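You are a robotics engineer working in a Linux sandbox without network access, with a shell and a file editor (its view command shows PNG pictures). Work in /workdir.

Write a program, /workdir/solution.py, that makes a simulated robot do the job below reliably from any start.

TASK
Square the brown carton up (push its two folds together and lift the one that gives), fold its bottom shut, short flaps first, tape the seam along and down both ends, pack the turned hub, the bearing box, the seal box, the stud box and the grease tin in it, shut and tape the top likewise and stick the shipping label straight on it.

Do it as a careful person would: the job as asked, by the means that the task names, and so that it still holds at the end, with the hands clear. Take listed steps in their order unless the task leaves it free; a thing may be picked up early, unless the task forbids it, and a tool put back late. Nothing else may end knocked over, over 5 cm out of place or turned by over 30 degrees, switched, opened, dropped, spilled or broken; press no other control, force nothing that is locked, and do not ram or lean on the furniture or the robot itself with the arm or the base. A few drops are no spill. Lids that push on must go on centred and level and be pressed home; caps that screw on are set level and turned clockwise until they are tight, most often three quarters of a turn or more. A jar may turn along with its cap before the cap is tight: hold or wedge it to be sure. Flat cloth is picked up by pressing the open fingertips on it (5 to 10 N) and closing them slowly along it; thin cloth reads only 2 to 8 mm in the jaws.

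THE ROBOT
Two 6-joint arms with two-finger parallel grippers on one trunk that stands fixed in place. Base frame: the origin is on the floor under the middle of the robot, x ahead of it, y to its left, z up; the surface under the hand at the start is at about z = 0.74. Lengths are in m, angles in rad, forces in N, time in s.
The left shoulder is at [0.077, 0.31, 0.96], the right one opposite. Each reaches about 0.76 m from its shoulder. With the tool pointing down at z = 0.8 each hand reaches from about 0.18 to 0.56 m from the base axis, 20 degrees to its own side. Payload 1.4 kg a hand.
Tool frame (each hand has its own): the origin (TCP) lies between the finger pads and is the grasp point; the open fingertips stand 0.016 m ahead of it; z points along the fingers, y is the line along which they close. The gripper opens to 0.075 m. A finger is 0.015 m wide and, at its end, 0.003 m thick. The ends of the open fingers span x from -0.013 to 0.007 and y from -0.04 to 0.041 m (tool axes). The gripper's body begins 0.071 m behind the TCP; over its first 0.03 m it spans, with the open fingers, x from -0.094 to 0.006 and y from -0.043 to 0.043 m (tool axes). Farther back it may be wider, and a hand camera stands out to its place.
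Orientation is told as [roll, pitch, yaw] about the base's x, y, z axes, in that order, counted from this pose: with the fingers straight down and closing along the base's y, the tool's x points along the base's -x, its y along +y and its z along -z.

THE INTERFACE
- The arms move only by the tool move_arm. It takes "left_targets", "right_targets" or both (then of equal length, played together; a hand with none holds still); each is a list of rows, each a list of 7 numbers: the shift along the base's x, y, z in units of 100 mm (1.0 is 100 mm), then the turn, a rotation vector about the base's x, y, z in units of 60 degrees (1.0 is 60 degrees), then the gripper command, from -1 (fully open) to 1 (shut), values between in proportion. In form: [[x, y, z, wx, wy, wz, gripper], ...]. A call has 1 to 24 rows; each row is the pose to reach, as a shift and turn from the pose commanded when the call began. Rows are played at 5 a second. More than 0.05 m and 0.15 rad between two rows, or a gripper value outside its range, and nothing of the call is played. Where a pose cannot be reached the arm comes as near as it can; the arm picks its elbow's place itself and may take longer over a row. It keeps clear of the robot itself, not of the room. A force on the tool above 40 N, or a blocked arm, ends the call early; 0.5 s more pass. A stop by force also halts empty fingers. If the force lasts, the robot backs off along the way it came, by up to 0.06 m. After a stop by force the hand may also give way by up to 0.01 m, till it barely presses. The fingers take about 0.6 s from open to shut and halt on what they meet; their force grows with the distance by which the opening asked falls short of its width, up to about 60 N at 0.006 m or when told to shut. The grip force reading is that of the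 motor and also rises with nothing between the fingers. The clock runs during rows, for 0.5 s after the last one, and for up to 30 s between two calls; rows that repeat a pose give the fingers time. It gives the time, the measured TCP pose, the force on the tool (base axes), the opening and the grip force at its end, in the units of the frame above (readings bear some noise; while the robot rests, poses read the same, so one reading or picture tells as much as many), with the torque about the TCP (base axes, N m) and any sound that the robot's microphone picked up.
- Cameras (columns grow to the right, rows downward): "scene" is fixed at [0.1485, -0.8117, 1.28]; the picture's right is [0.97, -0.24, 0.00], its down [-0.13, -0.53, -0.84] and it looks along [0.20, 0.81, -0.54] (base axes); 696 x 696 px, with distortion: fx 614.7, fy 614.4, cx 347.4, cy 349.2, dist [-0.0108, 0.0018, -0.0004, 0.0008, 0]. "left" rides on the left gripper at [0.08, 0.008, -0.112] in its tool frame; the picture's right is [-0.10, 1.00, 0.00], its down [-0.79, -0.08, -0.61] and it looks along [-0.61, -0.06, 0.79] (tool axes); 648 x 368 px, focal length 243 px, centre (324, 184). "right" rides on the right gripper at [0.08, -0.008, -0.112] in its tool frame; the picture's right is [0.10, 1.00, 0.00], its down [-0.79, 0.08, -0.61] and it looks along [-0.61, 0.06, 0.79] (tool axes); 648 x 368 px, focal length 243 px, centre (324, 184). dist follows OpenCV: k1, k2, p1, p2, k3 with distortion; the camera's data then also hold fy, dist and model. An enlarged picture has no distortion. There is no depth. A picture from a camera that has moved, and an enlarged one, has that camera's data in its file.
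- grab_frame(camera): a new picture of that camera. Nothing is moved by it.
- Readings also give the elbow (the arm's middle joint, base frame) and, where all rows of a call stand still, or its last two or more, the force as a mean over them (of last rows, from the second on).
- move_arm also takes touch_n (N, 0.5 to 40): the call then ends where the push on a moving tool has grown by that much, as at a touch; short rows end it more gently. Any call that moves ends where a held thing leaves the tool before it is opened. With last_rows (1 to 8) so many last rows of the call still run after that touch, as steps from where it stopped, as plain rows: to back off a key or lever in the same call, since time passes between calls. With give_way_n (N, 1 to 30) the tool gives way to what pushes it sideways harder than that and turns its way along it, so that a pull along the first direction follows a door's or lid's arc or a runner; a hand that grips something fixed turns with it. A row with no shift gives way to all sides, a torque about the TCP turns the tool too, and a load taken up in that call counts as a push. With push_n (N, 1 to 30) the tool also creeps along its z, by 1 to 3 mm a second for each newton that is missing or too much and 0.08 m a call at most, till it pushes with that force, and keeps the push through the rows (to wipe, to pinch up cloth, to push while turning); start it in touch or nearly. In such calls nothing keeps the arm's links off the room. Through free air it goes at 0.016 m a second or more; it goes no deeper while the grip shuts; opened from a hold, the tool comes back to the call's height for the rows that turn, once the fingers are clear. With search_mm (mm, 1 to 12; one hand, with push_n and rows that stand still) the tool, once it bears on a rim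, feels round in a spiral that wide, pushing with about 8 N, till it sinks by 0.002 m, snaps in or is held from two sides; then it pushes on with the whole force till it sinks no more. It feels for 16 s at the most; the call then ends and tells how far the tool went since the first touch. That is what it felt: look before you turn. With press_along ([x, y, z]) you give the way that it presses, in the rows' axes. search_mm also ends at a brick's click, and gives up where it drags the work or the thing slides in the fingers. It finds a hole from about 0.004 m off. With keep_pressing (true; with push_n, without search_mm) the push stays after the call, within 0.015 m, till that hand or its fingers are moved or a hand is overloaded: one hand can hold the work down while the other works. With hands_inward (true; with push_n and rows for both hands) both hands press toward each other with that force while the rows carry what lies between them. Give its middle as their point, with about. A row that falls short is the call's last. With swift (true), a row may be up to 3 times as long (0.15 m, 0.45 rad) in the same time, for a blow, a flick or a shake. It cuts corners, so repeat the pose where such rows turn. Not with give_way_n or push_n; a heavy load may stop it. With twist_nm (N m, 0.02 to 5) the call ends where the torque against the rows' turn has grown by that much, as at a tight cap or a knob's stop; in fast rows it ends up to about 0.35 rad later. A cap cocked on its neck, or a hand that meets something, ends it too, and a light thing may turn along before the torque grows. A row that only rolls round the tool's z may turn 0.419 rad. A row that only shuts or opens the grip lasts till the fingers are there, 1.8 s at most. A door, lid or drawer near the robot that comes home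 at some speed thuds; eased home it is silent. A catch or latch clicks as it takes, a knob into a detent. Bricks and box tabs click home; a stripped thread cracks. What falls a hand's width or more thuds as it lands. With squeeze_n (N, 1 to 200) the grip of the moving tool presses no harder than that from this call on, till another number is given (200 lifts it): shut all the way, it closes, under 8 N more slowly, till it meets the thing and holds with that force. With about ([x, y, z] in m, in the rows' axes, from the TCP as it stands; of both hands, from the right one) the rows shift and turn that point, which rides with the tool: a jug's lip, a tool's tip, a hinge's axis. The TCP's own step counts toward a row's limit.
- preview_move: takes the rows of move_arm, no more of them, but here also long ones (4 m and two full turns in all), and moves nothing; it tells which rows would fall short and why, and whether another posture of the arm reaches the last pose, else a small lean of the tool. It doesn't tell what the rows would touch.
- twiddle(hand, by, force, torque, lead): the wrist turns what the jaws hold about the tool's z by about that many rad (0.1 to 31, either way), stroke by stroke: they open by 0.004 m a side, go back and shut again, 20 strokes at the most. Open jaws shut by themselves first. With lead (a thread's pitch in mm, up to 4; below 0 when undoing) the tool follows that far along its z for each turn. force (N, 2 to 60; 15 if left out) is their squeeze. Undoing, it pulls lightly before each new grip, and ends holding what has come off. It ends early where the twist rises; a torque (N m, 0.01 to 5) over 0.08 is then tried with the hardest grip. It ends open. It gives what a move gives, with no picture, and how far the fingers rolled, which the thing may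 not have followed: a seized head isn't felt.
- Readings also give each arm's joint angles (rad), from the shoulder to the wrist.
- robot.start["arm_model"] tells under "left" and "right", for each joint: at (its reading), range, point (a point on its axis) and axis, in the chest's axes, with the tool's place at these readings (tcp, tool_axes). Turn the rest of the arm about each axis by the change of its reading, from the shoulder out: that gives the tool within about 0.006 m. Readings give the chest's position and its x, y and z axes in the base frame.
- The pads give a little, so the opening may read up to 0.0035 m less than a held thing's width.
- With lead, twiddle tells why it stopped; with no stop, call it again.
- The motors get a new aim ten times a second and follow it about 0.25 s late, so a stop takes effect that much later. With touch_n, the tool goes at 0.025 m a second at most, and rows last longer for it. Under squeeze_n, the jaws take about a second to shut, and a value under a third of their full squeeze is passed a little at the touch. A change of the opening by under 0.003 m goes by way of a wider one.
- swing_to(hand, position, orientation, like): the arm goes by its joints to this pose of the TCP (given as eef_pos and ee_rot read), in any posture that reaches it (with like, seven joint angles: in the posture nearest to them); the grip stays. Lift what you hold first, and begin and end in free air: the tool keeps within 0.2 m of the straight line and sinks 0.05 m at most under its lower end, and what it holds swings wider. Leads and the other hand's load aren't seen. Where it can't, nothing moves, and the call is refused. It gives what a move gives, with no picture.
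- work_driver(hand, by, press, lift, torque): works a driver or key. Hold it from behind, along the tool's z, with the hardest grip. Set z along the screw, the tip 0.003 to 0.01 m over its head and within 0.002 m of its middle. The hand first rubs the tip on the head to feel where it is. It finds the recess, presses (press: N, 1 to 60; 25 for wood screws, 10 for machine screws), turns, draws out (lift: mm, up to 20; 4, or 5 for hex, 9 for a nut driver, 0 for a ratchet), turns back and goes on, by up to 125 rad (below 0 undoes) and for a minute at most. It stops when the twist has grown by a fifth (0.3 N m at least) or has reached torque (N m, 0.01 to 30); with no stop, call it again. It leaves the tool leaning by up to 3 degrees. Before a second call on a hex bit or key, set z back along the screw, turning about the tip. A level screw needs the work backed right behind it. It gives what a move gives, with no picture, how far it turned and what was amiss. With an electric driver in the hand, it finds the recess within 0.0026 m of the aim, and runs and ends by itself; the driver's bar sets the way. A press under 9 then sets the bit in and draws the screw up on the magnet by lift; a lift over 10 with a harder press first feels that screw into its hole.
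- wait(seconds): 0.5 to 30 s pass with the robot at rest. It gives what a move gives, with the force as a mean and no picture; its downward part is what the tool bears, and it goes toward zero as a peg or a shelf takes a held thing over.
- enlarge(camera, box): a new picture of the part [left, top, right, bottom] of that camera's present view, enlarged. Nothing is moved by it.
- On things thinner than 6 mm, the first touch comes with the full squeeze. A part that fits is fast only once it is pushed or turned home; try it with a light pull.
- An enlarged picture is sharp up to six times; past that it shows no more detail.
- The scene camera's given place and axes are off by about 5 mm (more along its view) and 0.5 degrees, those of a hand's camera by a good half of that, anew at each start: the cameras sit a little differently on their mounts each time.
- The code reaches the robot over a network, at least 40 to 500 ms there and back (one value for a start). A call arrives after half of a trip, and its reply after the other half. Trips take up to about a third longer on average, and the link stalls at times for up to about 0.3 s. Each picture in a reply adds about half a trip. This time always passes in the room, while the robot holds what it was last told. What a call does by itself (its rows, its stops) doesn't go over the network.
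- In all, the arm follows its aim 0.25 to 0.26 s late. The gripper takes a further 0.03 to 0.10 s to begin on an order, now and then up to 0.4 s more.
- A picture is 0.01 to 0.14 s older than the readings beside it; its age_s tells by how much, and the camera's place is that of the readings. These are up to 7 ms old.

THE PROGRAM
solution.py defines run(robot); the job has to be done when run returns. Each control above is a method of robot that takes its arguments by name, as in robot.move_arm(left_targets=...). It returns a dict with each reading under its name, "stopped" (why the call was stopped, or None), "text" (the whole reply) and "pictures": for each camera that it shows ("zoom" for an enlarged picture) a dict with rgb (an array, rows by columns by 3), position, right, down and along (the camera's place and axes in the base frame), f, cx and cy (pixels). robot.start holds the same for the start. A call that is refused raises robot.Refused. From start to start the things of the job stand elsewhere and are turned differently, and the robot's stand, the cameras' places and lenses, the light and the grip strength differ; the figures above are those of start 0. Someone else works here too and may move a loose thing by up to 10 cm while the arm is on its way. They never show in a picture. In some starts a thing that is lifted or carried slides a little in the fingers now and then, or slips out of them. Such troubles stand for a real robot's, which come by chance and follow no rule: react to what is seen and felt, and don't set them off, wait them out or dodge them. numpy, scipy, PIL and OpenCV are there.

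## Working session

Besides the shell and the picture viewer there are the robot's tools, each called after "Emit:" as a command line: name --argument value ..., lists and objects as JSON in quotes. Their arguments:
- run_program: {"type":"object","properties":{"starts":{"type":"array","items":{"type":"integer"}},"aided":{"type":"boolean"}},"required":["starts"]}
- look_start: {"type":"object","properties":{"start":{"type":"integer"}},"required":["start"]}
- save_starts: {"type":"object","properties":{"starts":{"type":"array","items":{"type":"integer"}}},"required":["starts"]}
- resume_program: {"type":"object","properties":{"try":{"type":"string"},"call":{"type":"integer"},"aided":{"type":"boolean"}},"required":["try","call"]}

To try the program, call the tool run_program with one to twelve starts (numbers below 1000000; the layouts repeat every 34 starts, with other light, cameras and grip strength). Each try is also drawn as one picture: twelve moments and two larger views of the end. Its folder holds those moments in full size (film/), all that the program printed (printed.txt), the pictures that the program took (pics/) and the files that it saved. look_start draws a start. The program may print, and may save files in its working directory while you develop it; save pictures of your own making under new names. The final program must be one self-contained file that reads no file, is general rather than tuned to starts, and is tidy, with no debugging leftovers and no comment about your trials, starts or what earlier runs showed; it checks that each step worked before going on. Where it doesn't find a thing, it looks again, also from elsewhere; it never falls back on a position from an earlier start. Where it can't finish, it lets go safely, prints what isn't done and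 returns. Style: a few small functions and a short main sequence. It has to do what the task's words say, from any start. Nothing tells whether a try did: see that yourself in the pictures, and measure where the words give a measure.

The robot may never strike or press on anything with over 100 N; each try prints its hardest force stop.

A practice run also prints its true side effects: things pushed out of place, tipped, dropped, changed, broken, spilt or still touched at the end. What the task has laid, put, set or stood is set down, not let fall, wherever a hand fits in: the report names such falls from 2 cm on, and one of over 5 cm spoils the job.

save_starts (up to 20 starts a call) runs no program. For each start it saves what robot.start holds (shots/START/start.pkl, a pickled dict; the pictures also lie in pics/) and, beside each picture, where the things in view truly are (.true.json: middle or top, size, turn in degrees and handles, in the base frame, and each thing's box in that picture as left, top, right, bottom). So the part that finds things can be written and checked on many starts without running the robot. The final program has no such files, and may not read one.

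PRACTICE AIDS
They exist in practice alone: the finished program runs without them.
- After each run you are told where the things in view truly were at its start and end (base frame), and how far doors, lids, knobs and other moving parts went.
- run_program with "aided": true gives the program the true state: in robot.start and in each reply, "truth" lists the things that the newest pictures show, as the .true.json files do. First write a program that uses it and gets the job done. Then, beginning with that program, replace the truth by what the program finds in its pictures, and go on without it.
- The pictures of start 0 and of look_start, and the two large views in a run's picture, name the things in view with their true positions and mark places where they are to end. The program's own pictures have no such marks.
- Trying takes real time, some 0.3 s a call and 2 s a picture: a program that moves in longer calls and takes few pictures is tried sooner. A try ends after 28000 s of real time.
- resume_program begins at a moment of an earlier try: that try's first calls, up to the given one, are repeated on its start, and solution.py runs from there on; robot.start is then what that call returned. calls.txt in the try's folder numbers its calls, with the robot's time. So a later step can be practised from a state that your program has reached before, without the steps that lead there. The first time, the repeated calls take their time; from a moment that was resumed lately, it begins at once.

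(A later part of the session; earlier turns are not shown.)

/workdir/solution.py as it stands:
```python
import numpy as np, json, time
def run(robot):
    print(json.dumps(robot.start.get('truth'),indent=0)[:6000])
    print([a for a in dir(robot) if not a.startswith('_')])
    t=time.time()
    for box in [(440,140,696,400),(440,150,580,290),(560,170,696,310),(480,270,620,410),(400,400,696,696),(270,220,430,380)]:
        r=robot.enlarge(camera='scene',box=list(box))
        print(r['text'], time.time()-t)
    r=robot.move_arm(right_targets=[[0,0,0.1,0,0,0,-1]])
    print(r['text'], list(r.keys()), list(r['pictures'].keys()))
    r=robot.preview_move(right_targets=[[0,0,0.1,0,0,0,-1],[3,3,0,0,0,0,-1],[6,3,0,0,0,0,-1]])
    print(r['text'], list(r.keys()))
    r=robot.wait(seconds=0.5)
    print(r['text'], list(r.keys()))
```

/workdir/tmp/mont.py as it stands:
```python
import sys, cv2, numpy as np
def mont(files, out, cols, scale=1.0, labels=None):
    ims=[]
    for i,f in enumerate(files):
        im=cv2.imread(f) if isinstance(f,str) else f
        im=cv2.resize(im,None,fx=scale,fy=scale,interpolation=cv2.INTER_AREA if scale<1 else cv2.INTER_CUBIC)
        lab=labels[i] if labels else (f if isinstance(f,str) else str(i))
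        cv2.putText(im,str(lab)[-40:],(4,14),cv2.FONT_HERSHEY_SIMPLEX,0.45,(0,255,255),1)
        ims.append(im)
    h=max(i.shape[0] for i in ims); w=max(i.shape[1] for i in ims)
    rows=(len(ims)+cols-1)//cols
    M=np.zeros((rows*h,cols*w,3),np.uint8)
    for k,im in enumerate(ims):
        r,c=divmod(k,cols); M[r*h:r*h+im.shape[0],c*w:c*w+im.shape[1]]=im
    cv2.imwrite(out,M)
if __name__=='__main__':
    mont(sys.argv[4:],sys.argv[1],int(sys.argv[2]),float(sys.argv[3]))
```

Emit:
run_program --starts '[7]' --aided true

```text
start 7: the program ran to its end; ended at 3 s after 9 calls; force stops 0; side effects: none; picture: runs/003_start7/film.png
truly, at the start (base frame, m): brown carton middle [0.45, -0.125, 0.742], turned -90.0 degrees; turned hub middle [0.49, 0.199, 0.755], turned 74.0 degrees; brown carton inside top [0.41, -0.125, 0.818], turned -90.0 degrees; bearing box middle [0.346, 0.024, 0.75], turned 169.0 degrees; seal box middle [0.321, 0.172, 0.751], turned 34.0 degrees; stud box middle [0.478, 0.04, 0.754], turned -144.0 degrees; grease tin middle [0.338, 0.253, 0.753], turned -25.0 degrees; shipping label middle [0.568, 0.11, 0.815], turned -90.0 degrees; brown carton left bottom flap middle [0.37, -0.095, 0.748], turned to 0.0 degrees (shut 90.0, open 0.0); brown carton front bottom flap middle [0.366, -0.125, 0.742], turned to 0.0 degrees (shut 90.0, open 0.0); brown carton left wall middle [0.45, -0.095, 0.748], turned to 2.0 degrees (shut 90.0, open 0.0); brown carton back bottom flap middle [0.366, -0.275, 0.751], turned to 0.0 degrees (shut 90.0, open 0.0); brown carton right bottom flap middle [0.37, -0.305, 0.744], turned to -0.0 degrees (shut 90.0, open 0.0); brown carton back wall middle [0.45, -0.275, 0.751], turned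 to 178.0 degrees (shut 90.0, open 0.0); brown carton left top flap middle [0.53, -0.095, 0.748], turned to 0.0 degrees (shut 90.0, open 0.0); brown carton front top flap middle [0.534, -0.125, 0.742], turned to 0.0 degrees (shut 90.0, open 0.0)
truly, at the end (base frame, m): brown carton middle [0.45, -0.125, 0.742], turned -90.0 degrees; turned hub middle [0.49, 0.199, 0.755], turned 74.0 degrees; brown carton inside top [0.41, -0.125, 0.818], turned -90.0 degrees; bearing box middle [0.346, 0.024, 0.75], turned 169.0 degrees; seal box middle [0.321, 0.172, 0.751], turned 34.0 degrees; stud box middle [0.478, 0.04, 0.754], turned -144.0 degrees; grease tin middle [0.338, 0.253, 0.753], turned -25.0 degrees; shipping label middle [0.568, 0.11, 0.815], turned -90.0 degrees; brown carton left bottom flap middle [0.37, -0.095, 0.748], turned to 0.0 degrees (shut 90.0, open 0.0); brown carton front bottom flap middle [0.366, -0.125, 0.742], turned to 0.0 degrees (shut 90.0, open 0.0); brown carton left wall middle [0.45, -0.095, 0.748], turned to 2.0 degrees (shut 90.0, open 0.0); brown carton back bottom flap middle [0.366, -0.275, 0.751], turned to 0.0 degrees (shut 90.0, open 0.0); brown carton right bottom flap middle [0.37, -0.305, 0.744], turned to -0.0 degrees (shut 90.0, open 0.0); brown carton back wall middle [0.45, -0.275, 0.751], turned to 178.0 degrees (shut 90.0, open 0.0); brown carton left top flap middle [0.53, -0.095, 0.748], turned to 0.0 degrees (shut 90.0, open 0.0); brown carton front top flap middle [0.534, -0.125, 0.742], turned to 0.0 degrees (shut 90.0, open 0.0)
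truly, parts that move: brown carton left bottom flap turns from 90 (shut) to 0 (open) degrees: 0 at the start, 0 to 0 on the way, 0 at the end; brown carton front bottom flap turns from 90 (shut) to 0 (open) degrees: 0 at the start, 0 to 0 on the way, 0 at the end; brown carton left wall turns from 90 (shut) to 0 (open) degrees: 2 at the start, 2 to 2 on the way, 2 at the end; brown carton back bottom flap turns from 90 (shut) to 0 (open) degrees: 0 at the start, 0 to 0 on the way, 0 at the end; brown carton right bottom flap turns from 90 (shut) to 0 (open) degrees: -0 at the start, -0 to -0 on the way, -0 at the end; brown carton back wall turns from 90 (shut) to 0 (open) degrees: 178 at the start, 178 to 178 on the way, 178 at the end; brown carton left top flap turns from 90 (shut) to 0 (open) degrees: 0 at the start, 0 to 0 on the way, 0 at the end; brown carton front top flap turns from 90 (shut) to 0 (open) degrees: 0 at the start, 0 to 0 on the way, 0 at the end
: [-0.012, 0.002, -0.002]
left_force: [0.7, 0.3, 0.6]
left_moment: [-0.01, 0.0, 0.0]
left_width: 0.0752
left_gripper_force: 0.0
left_joint angles: [0.71, 0.185, 0.0, 1.464, 1.485, 1.56, 0.709]
left_elbow: [0.1137, 0.2542, 1.2202]
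right_eef_pos: [0.3172, -0.1055, 0.9638]
right_ee_rot: [0.009, -0.001, 0.002]
right_force: [-0.8, -0.6, -0.2]
right_moment: [0.05, 0.01, -0.01]
right_width: 0.0749
right_gripper_force: 0.1
right_joint angles: [0.571, 0.326, 0.0, 1.508, 1.3, 1.564, 0.569]
right_elbow: [0.1497, -0.2417, 1.2097]
right joints allow a turn about the tool's z of: [1.396, -2.793]
chest position: [-0.0001, 0.0002, 0.9601]
chest axes: [[1.0, 0.0, 0.0], [0.0, 1.0, 0.0], [0.0, 0.0, 1.0]] ['stopped', 'text', 'time', 'left_eef_pos', 'left_ee_rot', 'left_force', 'left_moment', 'left_width', 'left_gripper_force', 'left_joint angles', 'left_elbow', 'right_eef_pos', 'right_ee_rot', 'right_force', 'right_moment', 'right_width', 'right_gripper_force', 'right_joint angles', 'right_elbow', "right joints allow a turn about the tool's z of", 'chest position', 'chest axes', 'truth', 'pictures'] []
right hand would fall short: row 2, 3 (row 2: joint 4 at its end (1 is at the shoulder); short by 0.34 m and 0.0 rad; no clear posture reaches the last pose from here) ['stopped', 'text', 'right hand would fall short', 'truth', 'pictures']
time: 2.6
left_eef_pos: [0.2566, 0.0906, 1.0196]
left_ee_rot: [-0.012, 0.002, -0.002]
left_force: [-0.5, 0.0, -0.6]
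left_mean force: [-0.2, 0.29, 0.33]
left_moment: [-0.01, -0.03, -0.01]
left_width: 0.0752
left_gripper_force: 0.2
left_joint angles: [0.71, 0.185, 0.0, 1.464, 1.485, 1.56, 0.709]
left_elbow: [0.1137, 0.2542, 1.2202]
right_eef_pos: [0.3176, -0.1054, 0.9638]
right_ee_rot: [0.01, -0.003, 0.0]
right_force: [-1.3, -0.2, 0.4]
right_mean force: [-0.4, -0.15, -0.24]
right_moment: [0.03, -0.01, -0.01]
right_width: 0.0749
right_gripper_force: 0.0
right_joint angles: [0.571, 0.326, 0.0, 1.508, 1.299, 1.564, 0.569]
right_elbow: [0.1497, -0.2417, 1.2097]
chest position: [-0.0001, 0.0002, 0.9601]
chest axes: [[1.0, 0.0, 0.0], [0.0, 1.0, 0.0], [0.0, 0.0, 1.0]] ['stopped', 'text', 'time', 'left_eef_pos', 'left_ee_rot', 'left_force', 'left_mean force', 'left_moment', 'left_width', 'left_gripper_force', 'left_joint angles', 'left_elbow', 'right_eef_pos', 'right_ee_rot', 'right_force', 'right_mean force', 'right_moment', 'right_width', 'right_gripper_force', 'right_joint angles', 'right_elbow', 'chest position', 'chest axes', 'truth', 'pictures']
```

```bash
cd /workdir; ls -R runs/003_start7; cat runs/003_start7/calls.txt; grep -v '^"\|^[0-9-]\|^\]\|^}\|^{' runs/003_start7/printed.txt | head -40; python3 tmp/mont.py tmp/m1.png 3 0.9 runs/003_start7/pics/*zoom*.png
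```

```text
runs/003_start7:
calls.txt
film
film.png
pics
printed.txt
solution.py

runs/003_start7/film:
00_0s.png
01_0s.png
02_0s.png
03_0s.png
04_0s.png
05_0s.png
06_3s.png
07_3s.png
08_3s.png
09_3s.png
10_3s.png
11_3s.png

runs/003_start7/pics:
000_left.json
000_left.png
000_right.json
000_right.png
000_scene.json
000_scene.png
001_zoom.json
001_zoom.png
002_zoom.json
002_zoom.png
003_zoom.json
003_zoom.png
004_zoom.json
004_zoom.png
005_zoom.json
005_zoom.png
006_zoom.json
006_zoom.png
1 0.1 s enlarge
2 0.2 s enlarge
3 0.3 s enlarge
4 0.4 s enlarge
5 0.5 s enlarge
6 0.6 s enlarge
7 1.4 s move_arm
8 1.5 s preview_move
9 2.6 s wait
[
[
[
[
[
[
[
['Refused', 'start']
time: 1.4
left_eef_pos: [0.2566, 0.0906, 1.0196]
left_ee_rot: [-0.012, 0.002, -0.002]
left_force: [0.7, 0.3, 0.6]
left_moment: [-0.01, 0.0, 0.0]
left_width: 0.0752
left_gripper_force: 0.0
left_joint angles: [0.71, 0.185, 0.0, 1.464, 1.485, 1.56, 0.709]
left_elbow: [0.1137, 0.2542, 1.2202]
right_eef_pos: [0.3172, -0.1055, 0.9638]
right_ee_rot: [0.009, -0.001, 0.002]
right_force: [-0.8, -0.6, -0.2]
right_moment: [0.05, 0.01, -0.01]
right_width: 0.0749
right_gripper_force: 0.1
right_joint angles: [0.571, 0.326, 0.0, 1.508, 1.3, 1.564, 0.569]
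right_elbow: [0.1497, -0.2417, 1.2097]
right joints allow a turn about the tool's z of: [1.396, -2.793]
chest position: [-0.0001, 0.0002, 0.9601]
chest axes: [[1.0, 0.0, 0.0], [0.0, 1.0, 0.0], [0.0, 0.0, 1.0]] ['stopped', 'text', 'time', 'left_eef_pos', 'left_ee_rot', 'left_force', 'left_moment', 'left_width', 'left_gripper_force', 'left_joint angles', 'left_elbow', 'right_eef_pos', 'right_ee_rot', 'right_force', 'right_moment', 'right_width', 'right_gripper_force', 'right_joint angles', 'right_elbow', "right joints allow a turn about the tool's z of", 'chest position', 'chest axes', 'truth', 'pictures'] []
right hand would fall short: row 2, 3 (row 2: joint 4 at its end (1 is at the shoulder); short by 0.34 m and 0.0 rad; no clear posture reaches the last pose from here) ['stopped', 'text', 'right hand would fall short', 'truth', 'pictures']
time: 2.6
left_eef_pos: [0.2566, 0.0906, 1.0196]
left_ee_rot: [-0.012, 0.002, -0.002]
left_force: [-0.5, 0.0, -0.6]
left_mean force: [-0.2, 0.29, 0.33]
left_moment: [-0.01, -0.03, -0.01]
left_width: 0.0752
left_gripper_force: 0.2
left_joint angles: [0.71, 0.185, 0.0, 1.464, 1.485, 1.56, 0.709]
left_elbow: [0.1137, 0.2542, 1.2202]
right_eef_pos: [0.3176, -0.1054, 0.9638]
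```

View /workdir/tmp/m1.png

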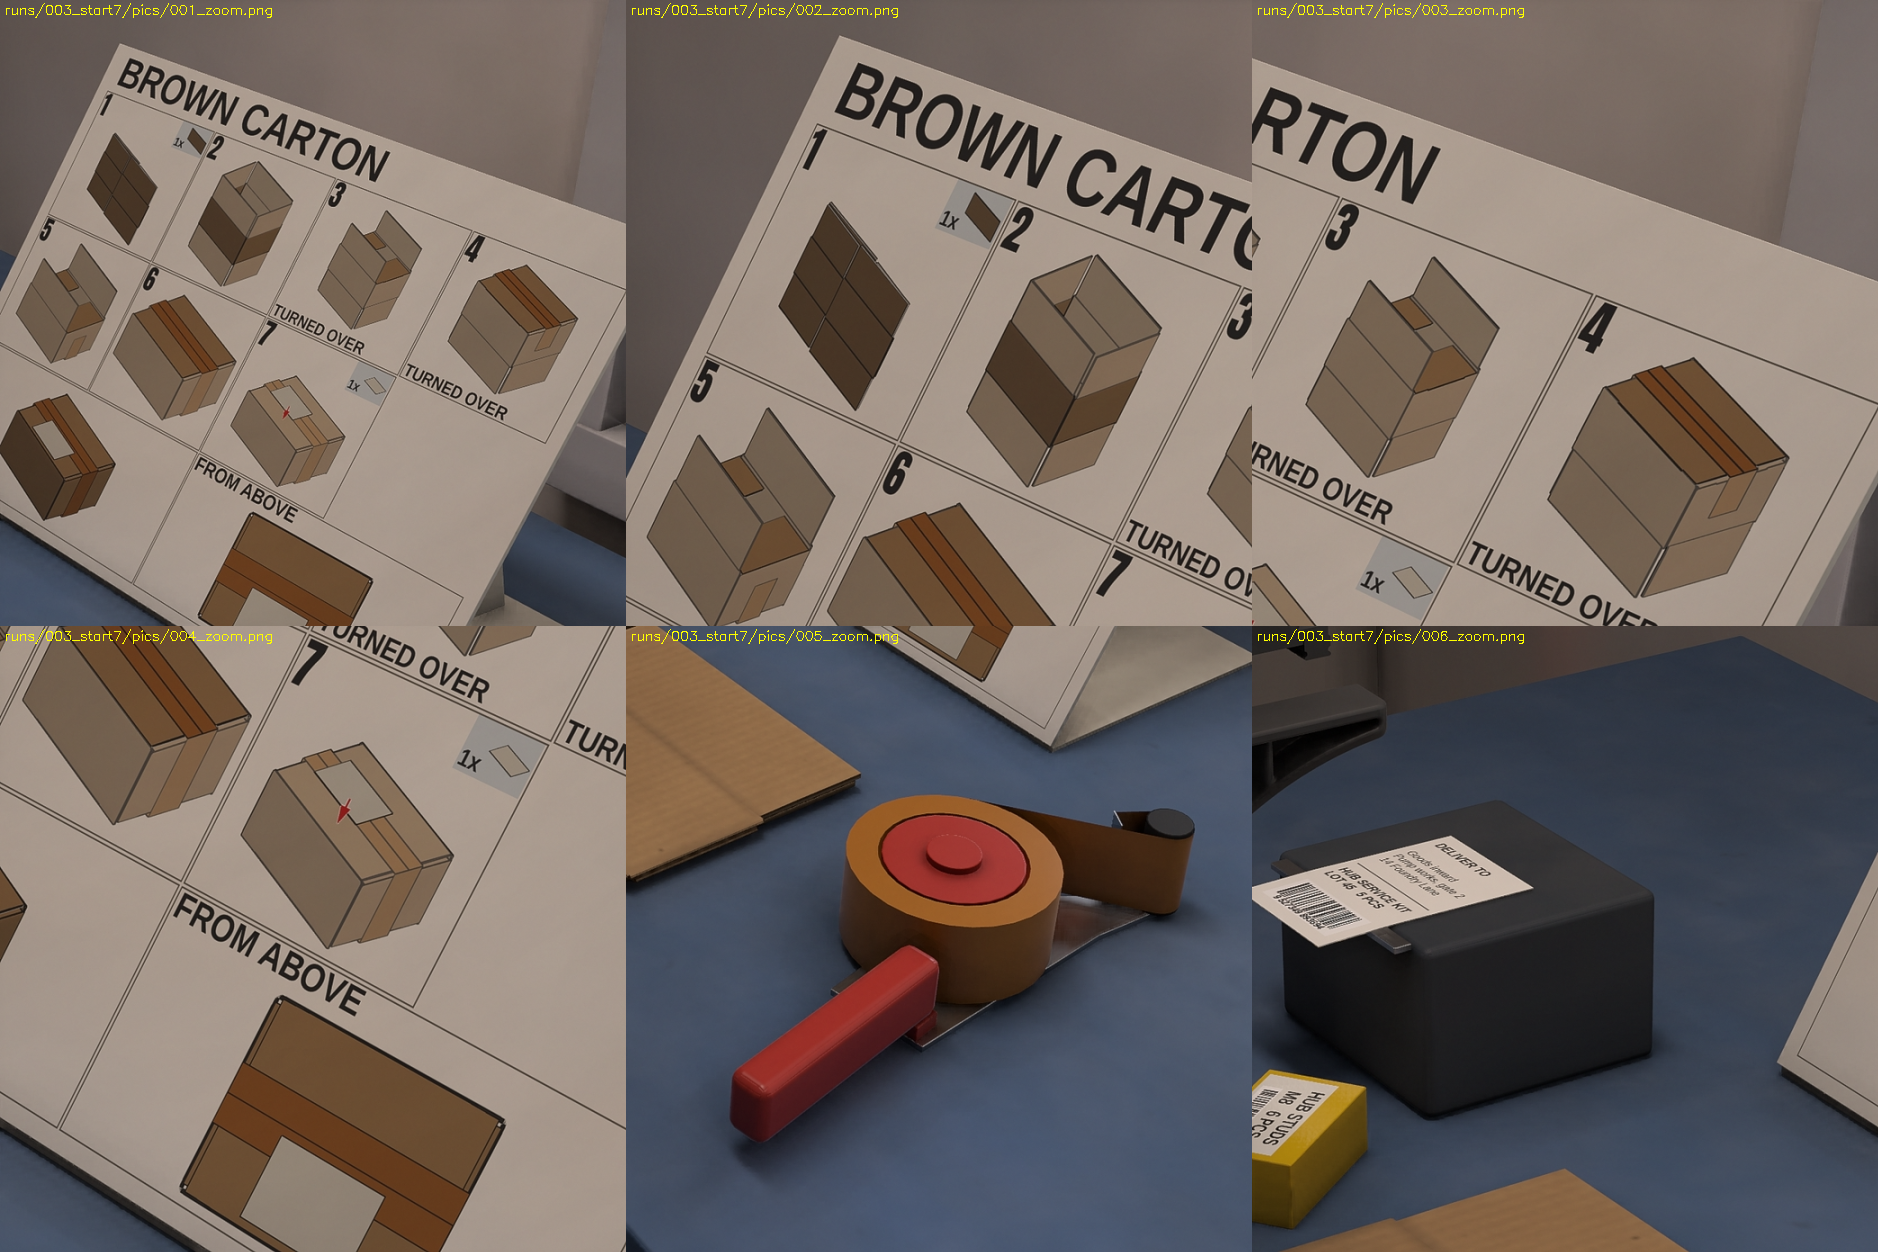

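View /workdir/runs/003_start7/film.png

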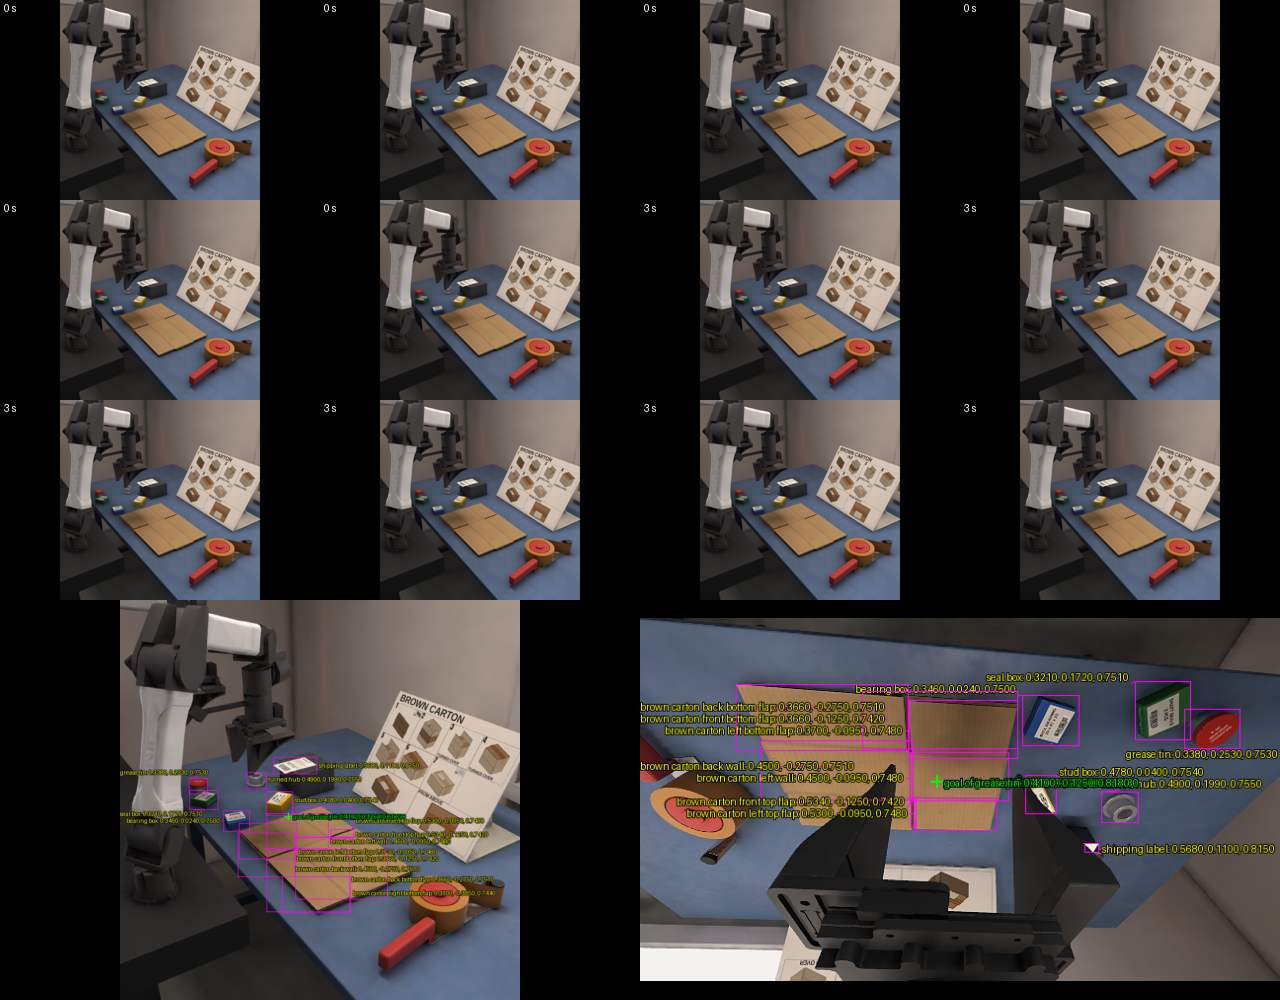

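```bash
cd /workdir; python3 - <<'EOF'
import json,pickle
names={}
for i in range(34):
    for c in ['scene','left','right']:
        for t in json.load(open(f'shots/{i}/pics/000_{c}.true.json'))['things']:
            names.setdefault(t['name'],[]).append((i,t))
for n,v in names.items():
    print(n,len(set(i for i,_ in v)), set(tuple(t.get('size',[])) for _,t in v))
th={}
for c in ['scene','left','right']:
    for t in json.load(open(f'shots/7/pics/000_{c}.true.json'))['things']: th[t['name']]=t
for t in th.values():
    t.pop('box',None); print(t)
EOF
python3 -c "
import cv2;print(cv2.imread('/workdir/runs/003_start7/film/06_3s.png').shape)"; cat runs/003_start7/pics/005_zoom.json
```

```text
brown carton 30 {(0.21, 0.091, 0.004)}
turned hub 34 {(0.054, 0.051, 0.03)}
brown carton inside 34 {(0.198, 0.138)}
bearing box 34 {(0.052, 0.052, 0.02)}
seal box 34 {(0.052, 0.052, 0.022)}
stud box 34 {(0.07, 0.042, 0.028)}
grease tin 34 {(0.05, 0.05, 0.026)}
shipping label 34 {(0.064, 0.1, 0.0)}
brown carton left bottom flap 34 {()}
brown carton left wall 34 {()}
brown carton front bottom flap 34 {()}
brown carton left top flap 33 {()}
brown carton front top flap 21 {()}
brown carton back bottom flap 34 {()}
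brown carton back wall 34 {()}
brown carton right bottom flap 32 {()}
brown carton right wall 14 {()}
label feeder 4 {(0.12, 0.118, 0.075)}
brown carton back top flap 2 {()}
{'name': 'brown carton', 'centre': [0.45, -0.125, 0.742], 'size': [0.21, 0.091, 0.004], 'yaw': -90.0, 'tilt': 0, 'foot_top_z': [0.74, 0.743]}
{'name': 'turned hub', 'centre': [0.49, 0.199, 0.755], 'size': [0.054, 0.051, 0.03], 'yaw': 74.0, 'tilt': 0, 'foot_top_z': [0.74, 0.77]}
{'name': 'brown carton inside', 'top': [0.41, -0.125, 0.818], 'size': [0.198, 0.138], 'yaw': -90.0}
{'name': 'bearing box', 'centre': [0.346, 0.024, 0.75], 'size': [0.052, 0.052, 0.02], 'yaw': 169.0, 'tilt': 0, 'foot_top_z': [0.74, 0.76]}
{'name': 'seal box', 'centre': [0.321, 0.172, 0.751], 'size': [0.052, 0.052, 0.022], 'yaw': 34.0, 'tilt': 0, 'foot_top_z': [0.74, 0.762]}
{'name': 'stud box', 'centre': [0.478, 0.04, 0.754], 'size': [0.07, 0.042, 0.028], 'yaw': -144.0, 'tilt': 0, 'foot_top_z': [0.74, 0.768]}
{'name': 'grease tin', 'centre': [0.338, 0.253, 0.753], 'size': [0.05, 0.05, 0.026], 'yaw': -25.0, 'tilt': 0, 'foot_top_z': [0.74, 0.766]}
{'name': 'shipping label', 'centre': [0.568, 0.11, 0.815], 'size': [0.064, 0.1, 0.0], 'yaw': -90.0, 'tilt': 0, 'foot_top_z': [0.814, 0.816]}
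{'name': 'brown carton left bottom flap', 'centre': [0.37, -0.095, 0.748], 'handles': [[0.34, -0.119, 0.749]], 'moves': 'turns', 'axis': [0.0, -1.0, 0.03], 'pivot': [0.408, -0.095, 0.748], 'now': 0.0, 'shut_open': [90.0, 0.0]}
{'name': 'brown carton front bottom flap', 'centre': [0.366, -0.125, 0.742], 'handles': [[0.336, -0.091, 0.742]], 'moves': 'turns', 'axis': [0.0, 1.0, 0.0], 'pivot': [0.404, -0.125, 0.742], 'now': 0.0, 'shut_open': [90.0, 0.0]}
{'name': 'brown carton left wall', 'centre': [0.45, -0.095, 0.748], 'moves': 'turns', 'axis': [-1.0, 0.0, 0.0], 'pivot': [0.45, -0.17, 0.749], 'now': 2.0, 'shut_open': [90.0, 0.0]}
{'name': 'brown carton back bottom flap', 'centre': [0.366, -0.275, 0.751], 'handles': [[0.336, -0.309, 0.751]], 'moves': 'turns', 'axis': [0.0, -1.0, 0.0], 'pivot': [0.404, -0.275, 0.751], 'now': 0.0, 'shut_open': [90.0, 0.0]}
{'name': 'brown carton right bottom flap', 'centre': [0.37, -0.305, 0.744], 'handles': [[0.34, -0.281, 0.744]], 'moves': 'turns', 'axis': [0.0, 1.0, -0.03], 'pivot': [0.408, -0.305, 0.744], 'now': -0.0, 'shut_open': [90.0, 0.0]}
{'name': 'brown carton back wall', 'centre': [0.45, -0.275, 0.751], 'moves': 'turns', 'axis': [-1.0, 0.0, 0.0], 'pivot': [0.45, -0.38, 0.749], 'now': 178.0, 'shut_open': [90.0, 0.0]}
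{'name': 'brown carton left top flap', 'centre': [0.53, -0.095, 0.748], 'handles': [[0.56, -0.095, 0.748]], 'moves': 'turns', 'axis': [0.0, 1.0, -0.03], 'pivot': [0.492, -0.095, 0.748], 'now': 0.0, 'shut_open': [90.0, 0.0]}
{'name': 'brown carton front top flap', 'centre': [0.534, -0.125, 0.742], 'handles': [[0.564, -0.125, 0.742]], 'moves': 'turns', 'axis': [0.0, -1.0, 0.0], 'pivot': [0.496, -0.125, 0.742], 'now': 0.0, 'shut_open': [90.0, 0.0]}
(400, 640, 3)
{"position": [-0.0946, -1.0354, 1.3968], "right": [0.8397, -0.543, 0.0], "down": [-0.2503, -0.3871, -0.8874], "along": [0.4819, 0.7452, -0.461], "f": 2136.8, "cx": -122.7, "cy": -119.2, "age_s": 0.102}
```

```bash
mkdir -p /workdir/dev; cd /workdir; cat > dev/core.py <<'EOF'
import numpy as np
import cv2
from scipy.spatial.transform import Rotation as Rot

TABLE = 0.74
DOWN = np.diag([-1.0, 1.0, -1.0])
X, Y, Z = np.eye(3)
OPEN, SHUT = -1.0, 1.0


def vec(*a):
    return np.array(a, float)


def unit(v):
    return np.asarray(v, float) / np.linalg.norm(v)


def turn(axis, degrees):
    return Rot.from_rotvec(unit(axis) * np.radians(degrees)).as_matrix()


def rotvec(matrix):
    return Rot.from_matrix(matrix).as_rotvec()


def jaws(width):
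    """Gripper command for an opening in metres."""
    return float(np.clip(1 - 2 * width / 0.075, -1, 1))


class Arm:
    """One arm: its readings, the pose last commanded and its kinematics."""

    def __init__(self, name, start):
        self.name = name
        model = start['arm_model'][name]
        real = [0, 1, 3, 4, 5, 6]
        chest, axes = vec(*start['chest position']), np.array(start['chest axes']).T
        self.zero = np.array(model['at'])[real]
        self.limits = np.array(model['range'])[real]
        self.points = np.array(model['point'])[real] @ axes.T + chest
        self.axes = np.array([unit(a) for a in np.array(model['axis'])[real] @ axes.T])
        self.home = (axes @ model['tcp'] + chest,
                     Rot.from_matrix(axes @ np.array(model['tool_axes']).T).as_matrix())
        self.read(start)
        self.aim_p, self.aim_R, self.grip = self.p.copy(), self.R.copy(), jaws(self.width)

    def read(self, reply):
        get = lambda key: np.array(reply[self.name + '_' + key], float)
        self.p = get('eef_pos')
        self.R = Rot.from_euler('xyz', get('ee_rot')).as_matrix() @ DOWN
        self.force, self.width = get('force'), float(get('width'))
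        self.q = get('joint angles')[[0, 1, 3, 4, 5, 6]]

    def chain(self, q):
        """Tool pose, and each joint's point and axis, at these joint angles."""
        R, t, points, axes = np.eye(3), np.zeros(3), [], []
        for point, axis, angle in zip(self.points, self.axes, q - self.zero):
            points.append(R @ point + t)
            axes.append(R @ axis)
            step = cv2.Rodrigues(axis * angle)[0]
            t = t + R @ (point - step @ point)
            R = R @ step
        return R @ self.home[0] + t, R @ self.home[1], np.array(points), np.array(axes)

    def solve(self, p, R, q=None):
        """Joint angles nearest to q for a pose, and by how much they miss it (m)."""
        q = (self.q if q is None else q).copy()
        for _ in range(60):
            at, facing, points, axes = self.chain(q)
            error = np.r_[p - at, 0.2 * cv2.Rodrigues(R @ facing.T)[0].ravel()]
            if np.linalg.norm(error) < 1e-4:
                break
            J = np.c_[np.cross(axes, at - points), 0.2 * axes].T
            step = np.linalg.solve(J.T @ J + 1e-4 * np.eye(6), J.T @ error)
            q = np.clip(q + step / max(1, np.abs(step).max() / 0.4), *self.limits.T)
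        return q, float(np.linalg.norm(error))
EOF
cat > dev/exp1.py <<'EOF'
import os, time, json, pickle
def rows_to(arm, poses, speed=0.2, spin=0.7):
    out=[]; p0,R0=arm.aim_p,arm.aim_R
    for p,R,g in poses:
        w=rotvec(R@R0.T); n=int(np.ceil(max(np.linalg.norm(p-p0)/(speed/5),np.linalg.norm(w)/(spin/5),1)))
        for k in range(1,n+1): out.append((p0+(p-p0)*k/n, Rot.from_rotvec(w*k/n).as_matrix()@R0, g))
        p0,R0=p,R
    return out
def play(robot,arms,name,poses,**kw):
    arm=arms[name]; steps=rows_to(arm,poses)
    while steps:
        part,steps=steps[:24],steps[24:]
        rows=[[*((p-arm.aim_p)*10),*(rotvec(R@arm.aim_R.T)/np.radians(60)),g] for p,R,g in part]
        t=time.time()
        r=robot.move_arm(**{name+'_targets':[[float(v) for v in row] for row in rows]},**kw)
        arm.aim_p,arm.aim_R,arm.grip=part[-1]
        for a in arms.values(): a.read(r)
        print(name,'t',r['time'],'real %.1f'%(time.time()-t),'rows',len(rows),'aim',arm.aim_p.round(3),'err mm',((arm.p-arm.aim_p)*1000).round(1),'deg',np.degrees(rotvec(arm.R@arm.aim_R.T)).round(1),'F',arm.force,'q',arm.q,r['stopped'],'truth',len(r.get('truth',[])), [k for k in r if k not in robot.start and k!='truth'])
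    return r
def run(robot):
    print(os.getcwd(), os.path.exists('/workdir/dev/core.py'))
    arms={n:Arm(n,robot.start) for n in('left','right')}
    log=[]
    def pic(c):
        t=time.time(); r=robot.grab_frame(camera=c); print('pic',c,'%.1f'%(time.time()-t), len(r.get('truth',[])), list(r.keys())[:5]); return r
    for p,R in [(vec(0.30,-0.2,1.0),turn(Y,20)@DOWN),(vec(0.40,-0.2,0.95),turn(Y,35)@DOWN),(vec(0.35,-0.55,0.95),turn(Y,35)@DOWN),(vec(0.42,-0.58,0.87),turn(Y,35)@DOWN),(vec(0.52,-0.56,0.87),turn(Y,35)@DOWN),(vec(0.48,-0.47,0.84),turn(Z,-70)@DOWN),(vec(0.52,-0.66,0.84),turn(Z,60)@DOWN)]:
        play(robot,arms,'right',[(p,R,OPEN)])
        pic('right')
    r=robot.enlarge(camera='right',box=[162,0,486,184])
    for p,R in [(vec(0.40,-0.4,0.95),DOWN),(vec(0.30,-0.4,0.85),DOWN),(vec(0.30,-0.4,0.85),turn(Z,-60)@DOWN)]:
        play(robot,arms,'right',[(p,R,OPEN)])
        pic('scene')
EOF
cat dev/core.py dev/exp1.py > solution.py
```

```text
(no output)
```

Emit:
run_program --starts '[7]' --aided true

```text
start 7: the program ran to its end; ended at 19 s after 21 calls; force stops 0; side effects: none; picture: runs/004_start7/film.png
truly, at the start (base frame, m): brown carton middle [0.45, -0.125, 0.742], turned -90.0 degrees; turned hub middle [0.49, 0.199, 0.755], turned 74.0 degrees; brown carton inside top [0.41, -0.125, 0.818], turned -90.0 degrees; bearing box middle [0.346, 0.024, 0.75], turned 169.0 degrees; seal box middle [0.321, 0.172, 0.751], turned 34.0 degrees; stud box middle [0.478, 0.04, 0.754], turned -144.0 degrees; grease tin middle [0.338, 0.253, 0.753], turned -25.0 degrees; shipping label middle [0.568, 0.11, 0.815], turned -90.0 degrees; brown carton left bottom flap middle [0.37, -0.095, 0.748], turned to 0.0 degrees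 (shut 90.0, open 0.0); brown carton front bottom flap middle [0.366, -0.125, 0.742], turned to 0.0 degrees (shut 90.0, open 0.0); brown carton left wall middle [0.45, -0.095, 0.748], turned to 2.0 degrees (shut 90.0, open 0.0); brown carton back bottom flap middle [0.366, -0.275, 0.751], turned to 0.0 degrees (shut 90.0, open 0.0); brown carton right bottom flap middle [0.37, -0.305, 0.744], turned to -0.0 degrees (shut 90.0, open 0.0); brown carton back wall middle [0.45, -0.275, 0.751], turned to 178.0 degrees (shut 90.0, open 0.0); brown carton left top flap middle [0.53, -0.095, 0.748], turned to 0.0 degrees (shut 90.0, open 0.0); brown carton front top flap middle [0.534, -0.125, 0.742], turned to 0.0 degrees (shut 90.0, open 0.0)
truly, at the end (base frame, m): brown carton middle [0.45, -0.125, 0.742], turned -90.0 degrees; turned hub middle [0.49, 0.199, 0.755], turned 74.0 degrees; brown carton inside top [0.41, -0.125, 0.818], turned -90.0 degrees; bearing box middle [0.346, 0.024, 0.75], turned 169.0 degrees; seal box middle [0.321, 0.172, 0.751], turned 34.0 degrees; stud box middle [0.478, 0.04, 0.754], turned -144.0 degrees; grease tin middle [0.338, 0.253, 0.753], turned -25.0 degrees; shipping label middle [0.568, 0.11, 0.815], turned -90.0 degrees; brown carton right bottom flap middle [0.37, -0.305, 0.744], turned to -0.0 degrees (shut 90.0, open 0.0); brown carton back bottom flap middle [0.366, -0.275, 0.751], turned to 0.0 degrees (shut 90.0, open 0.0); brown carton right wall middle [0.45, -0.305, 0.744], turned to 2.0 degrees (shut 90.0, open 0.0); brown carton back wall middle [0.45, -0.275, 0.751], turned to 178.0 degrees (shut 90.0, open 0.0); brown carton front bottom flap middle [0.366, -0.125, 0.742], turned to 0.0 degrees (shut 90.0, open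 0.0); brown carton left bottom flap middle [0.37, -0.095, 0.748], turned to 0.0 degrees (shut 90.0, open 0.0); brown carton left wall middle [0.45, -0.095, 0.748], turned to 2.0 degrees (shut 90.0, open 0.0); red tape gun middle [0.484, -0.516, 0.769], turned 10.0 degrees
truly, parts that move: brown carton left bottom flap turns from 90 (shut) to 0 (open) degrees: 0 at the start, 0 to 0 on the way, 0 at the end; brown carton front bottom flap turns from 90 (shut) to 0 (open) degrees: 0 at the start, 0 to 0 on the way, 0 at the end; brown carton left wall turns from 90 (shut) to 0 (open) degrees: 2 at the start, 2 to 2 on the way, 2 at the end; brown carton back bottom flap turns from 90 (shut) to 0 (open) degrees: 0 at the start, 0 to 0 on the way, 0 at the end; brown carton right bottom flap turns from 90 (shut) to 0 (open) degrees: -0 at the start, -0 to -0 on the way, -0 at the end; brown carton back wall turns from 90 (shut) to 0 (open) degrees: 178 at the start, 178 to 178 on the way, 178 at the end; brown carton left top flap turns from 90 (shut) to 0 (open) degrees: 0 at the start, 0 to 0 on the way, 0 at the end; brown carton front top flap turns from 90 (shut) to 0 (open) degrees: 0 at the start, 0 to 0 on the way, 0 at the end
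 err mm [-90.3  31.5  29.7] deg [  0.1 -22.7  -0.2] F [-1.6  0.5 -1.5] q [-0.667  0.367  1.447  1.499  1.7   -0.653] None truth 16 ["right joints allow a turn about the tool's z of"]
pic right 0.9 16 ['stopped', 'text', 'taken', 'truth', 'pictures']
right t 5.6 real 0.8 rows 3 aim [ 0.42 -0.58  0.87] err mm [-93.9  31.7  31.6] deg [  0.1 -22.1  -0.2] F [-3.1  2.5 -1.3] q [-0.623  0.702  1.248  1.379  1.698 -0.609] None truth 16 ["right joints allow a turn about the tool's z of"]
pic right 1.0 16 ['stopped', 'text', 'taken', 'truth', 'pictures']
right t 6.7 real 0.7 rows 3 aim [ 0.52 -0.56  0.87] err mm [-135.7   24.7   29.8] deg [  0.  -22.4   0.1] F [-3.7  2.5 -0.8] q [-0.529  0.913  0.883  1.536  1.681 -0.52 ] None truth 16 ['right hand out of reach, approached as far as the arm can', "right joints allow a turn about the tool's z of"]
pic right 0.6 16 ['stopped', 'text', 'taken', 'truth', 'pictures']
right t 9.4 real 1.6 rows 10 aim [ 0.48 -0.47  0.84] err mm [-137.2   25.7   26.8] deg [-20.7  -7.5   0.2] F [ 0.9 -1.8  0.8] q [-0.422  0.14   2.136  0.592  1.843  0.757] None truth 16 ["right joints allow a turn about the tool's z of"]
pic right 0.9 16 ['stopped', 'text', 'taken', 'truth', 'pictures']
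right t 13.5 real 2.8 rows 17 aim [ 0.52 -0.66  0.84] err mm [-135.5   25.8   30.2] deg [ 19.4 -11.4   0.2] F [ 0.2 -0.8  0.1] q [-0.846  0.916  0.92   1.435  1.199 -1.922] None truth 16 ["right joints allow a turn about the tool's z of"]
pic right 1.3 16 ['stopped', 'text', 'taken', 'truth', 'pictures']
right t 16.0 real 1.8 rows 8 aim [ 0.4  -0.4   0.95] err mm [-136.    21.6   28.3] deg [  0.4 -23.   -0. ] F [-0.9  1.7  1.1] q [-0.415 -0.396  2.152  1.019  1.407 -0.384] None truth 16 ["right joints allow a turn about the tool's z of"]
pic scene 1.5 16 ['stopped', 'text', 'taken', 'truth', 'pictures']
right t 17.5 real 1.0 rows 4 aim [ 0.3  -0.4   0.85] err mm [-139.4   24.6   29.9] deg [  0.4 -22.2  -0.1] F [0.5 0.8 1.2] q [-0.775 -0.757  2.688  0.93   1.297 -0.735] None truth 16 ["right joints allow a turn about the tool's z of"]
pic scene 1.4 16 ['stopped', 'text', 'taken', 'truth', 'pictures']
right t 18.6 real 0.8 rows 8 aim [ 0.3  -0.4   0.85] err mm [-138.    24.7   29.3] deg [-12.2 -20.   54.1] F [ 0.4 -0.3  0.2] q [-0.759 -0.773  2.698  0.908  1.323 -0.632] None truth 16 ['right hand out of reach, approached as far as the arm can', "right joints allow a turn about the tool's z of"]
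pic scene 1.3 16 ['stopped', 'text', 'taken', 'truth', 'pictures']
```

```bash
cd /workdir; head -8 runs/004_start7/printed.txt; ls runs/004_start7/pics/*.png; python3 tmp/mont.py tmp/m1.png 3 1.0 runs/004_start7/pics/00[1-8]*.png;  python3 tmp/mont.py tmp/m2.png 3 0.9 runs/004_start7/pics/009*.png runs/004_start7/pics/01*.png
```

```text
/workdir/runs/004_start7 True
right t 1.0 real 0.7 rows 3 aim [ 0.3 -0.2  1. ] err mm [  8.5  34.2 -18.4] deg [ 0.1 -8.  -0.1] F [ 1.4  1.5 -0.3] q [0.389 0.367 1.44  1.529 1.491 0.384] None truth 16 ['right hand out of reach, approached as far as the arm can', "right joints allow a turn about the tool's z of"]
pic right 0.8 16 ['stopped', 'text', 'taken', 'truth', 'pictures']
right t 1.9 real 0.5 rows 3 aim [ 0.4  -0.2   0.95] err mm [-89.4  34.5  28.4] deg [  0.3 -22.3  -0.1] F [ 0.4  1.2 -0.2] q [0.384 0.384 1.433 1.529 1.484 0.377] None truth 16 ['right hand out of reach, approached as far as the arm can', "right joints allow a turn about the tool's z of"]
pic right 0.6 16 ['stopped', 'text', 'taken', 'truth', 'pictures']
right t 4.3 real 1.5 rows 9 aim [ 0.35 -0.55  0.95] err mm [-90.3  31.5  29.7] deg [  0.1 -22.7  -0.2] F [-1.6  0.5 -1.5] q [-0.667  0.367  1.447  1.499  1.7   -0.653] None truth 16 ["right joints allow a turn about the tool's z of"]
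pic right 0.9 16 ['stopped', 'text', 'taken', 'truth', 'pictures']
right t 5.6 real 0.8 rows 3 aim [ 0.42 -0.58  0.87] err mm [-93.9  31.7  31.6] deg [  0.1 -22.1  -0.2] F [-3.1  2.5 -1.3] q [-0.623  0.702  1.248  1.379  1.698 -0.609] None truth 16 ["right joints allow a turn about the tool's z of"]
runs/004_start7/pics/000_left.png
runs/004_start7/pics/000_right.png
runs/004_start7/pics/000_scene.png
runs/004_start7/pics/002_right.png
runs/004_start7/pics/004_right.png
runs/004_start7/pics/006_right.png
runs/004_start7/pics/009_right.png
runs/004_start7/pics/011_right.png
runs/004_start7/pics/013_right.png
runs/004_start7/pics/016_right.png
runs/004_start7/pics/017_zoom.png
runs/004_start7/pics/019_scene.png
runs/004_start7/pics/021_scene.png
runs/004_start7/pics/023_scene.png
```

View /workdir/tmp/m1.png

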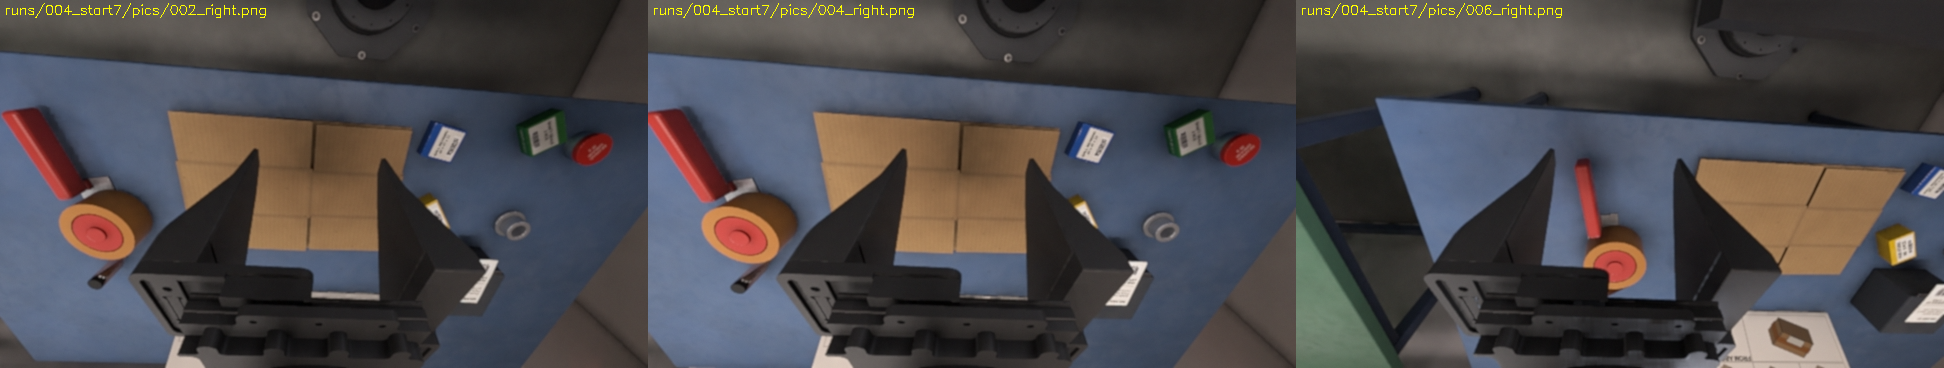

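```bash
cd /workdir; cat > tmp/t.py <<'EOF'
import sys,pickle; sys.path.insert(0,'dev')
from core import *
np.set_printoptions(precision=3,suppress=True)
s=pickle.load(open('shots/7/start.pkl','rb'))
a=Arm('right',s); l=Arm('left',s)
p,R,pts,ax=a.chain(np.array([0,0,np.pi/2,0,np.pi/2,0]))
print(p,R,pts,ax,a.limits,sep='\n')
p,R,pts,ax=l.chain(np.array([0,0,np.pi/2,0,np.pi/2,0]))
print(p,R,pts,ax,sep='\n')
for yaw in (0,180):
  for tilt in (0,15,30,45,60,90):
    out=[]
    for z in (0.76,0.82,0.88,0.94,1.0,1.06):
        ok=[x for x in np.arange(0.1,0.9,0.01) if a.solve(vec(x,-0.3,z),turn(Y,-tilt)@turn(Z,yaw*0.5)@DOWN,np.array([0,0.5,1.5,0.5,1.57,0]))[1]<1e-3]
        out.append('%.2f:%s'%(z,('%.2f-%.2f'%(min(ok),max(ok)) if ok else '-')))
    print(yaw*.5,tilt,out)
EOF
python3 tmp/t.py
```

```text
[ 0.565 -0.3    1.24 ]
[[ 0. -0.  1.]
 [-0.  1.  0.]
 [-1. -0.  0.]]
[[ 0.06  -0.3    0.919]
 [ 0.08  -0.3    0.96 ]
 [ 0.08  -0.3    1.224]
 [ 0.325 -0.3    1.284]
 [ 0.399 -0.3    1.324]
 [ 0.434 -0.3    1.284]]
[[ 0.  0.  1.]
 [-0.  1.  0.]
 [-0.  1. -0.]
 [-0.  1. -0.]
 [ 0.  0. -1.]
 [ 1.  0.  0.]]
[[-2.583  3.019]
 [-1.536  2.059]
 [ 0.035  3.054]
 [-1.536  1.536]
 [ 0.035  3.107]
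 [-2.059  2.059]]
[0.565 0.3   1.24 ]
[[ 0.  0.  1.]
 [-0.  1. -0.]
 [-1. -0.  0.]]
[[0.06  0.3   0.919]
 [0.08  0.3   0.96 ]
 [0.08  0.3   1.224]
 [0.325 0.3   1.284]
 [0.399 0.3   1.324]
 [0.434 0.3   1.284]]
[[ 0.  0. -1.]
 [ 0.  1.  0.]
 [ 0.  1.  0.]
 [ 0.  1.  0.]
 [-0.  0.  1.]
 [-1.  0. -0.]]
0.0 0 ['0.76:0.12-0.55', '0.82:0.10-0.54', '0.88:0.10-0.52', '0.94:0.10-0.48', '1.00:0.15-0.41', '1.06:-']
0.0 15 ['0.76:0.18-0.61', '0.82:0.10-0.60', '0.88:0.10-0.59', '0.94:0.10-0.56', '1.00:0.13-0.52', '1.06:0.20-0.45']
0.0 30 ['0.76:0.25-0.67', '0.82:0.14-0.67', '0.88:0.11-0.65', '0.94:0.10-0.63', '1.00:0.11-0.60', '1.06:0.15-0.56']
0.0 45 ['0.76:0.31-0.73', '0.82:0.28-0.73', '0.88:0.19-0.72', '0.94:0.14-0.70', '1.00:0.10-0.67', '1.06:0.11-0.64']
0.0 60 ['0.76:0.38-0.78', '0.82:0.35-0.78', '0.88:0.30-0.77', '0.94:0.22-0.76', '1.00:0.17-0.74', '1.06:0.10-0.71']
0.0 90 ['0.76:0.64-0.81', '0.82:0.61-0.82', '0.88:0.56-0.83', '0.94:0.41-0.83', '1.00:0.30-0.83', '1.06:0.27-0.81']
90.0 0 ['0.76:0.15-0.59', '0.82:0.10-0.58', '0.88:0.10-0.56', '0.94:0.11-0.52', '1.00:0.19-0.45', '1.06:-']
90.0 15 ['0.76:0.22-0.65', '0.82:0.10-0.64', '0.88:0.10-0.63', '0.94:0.12-0.61', '1.00:0.16-0.57', '1.06:0.22-0.51']
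90.0 30 ['0.76:0.28-0.71', '0.82:0.10-0.71', '0.88:0.10-0.69', '0.94:0.15-0.68', '1.00:0.17-0.65', '1.06:0.19-0.61']
90.0 45 ['0.76:0.10-0.76', '0.82:0.10-0.76', '0.88:0.10-0.75', '0.94:0.18-0.74', '1.00:0.19-0.72', '1.06:0.20-0.68']
90.0 60 ['0.76:0.10-0.79', '0.82:0.10-0.80', '0.88:0.10-0.80', '0.94:0.20-0.79', '1.00:0.21-0.77', '1.06:0.22-0.75']
90.0 90 ['0.76:0.10-0.79', '0.82:0.10-0.81', '0.88:0.17-0.82', '0.94:0.11-0.83', '1.00:0.39-0.83', '1.06:0.28-0.82']
```

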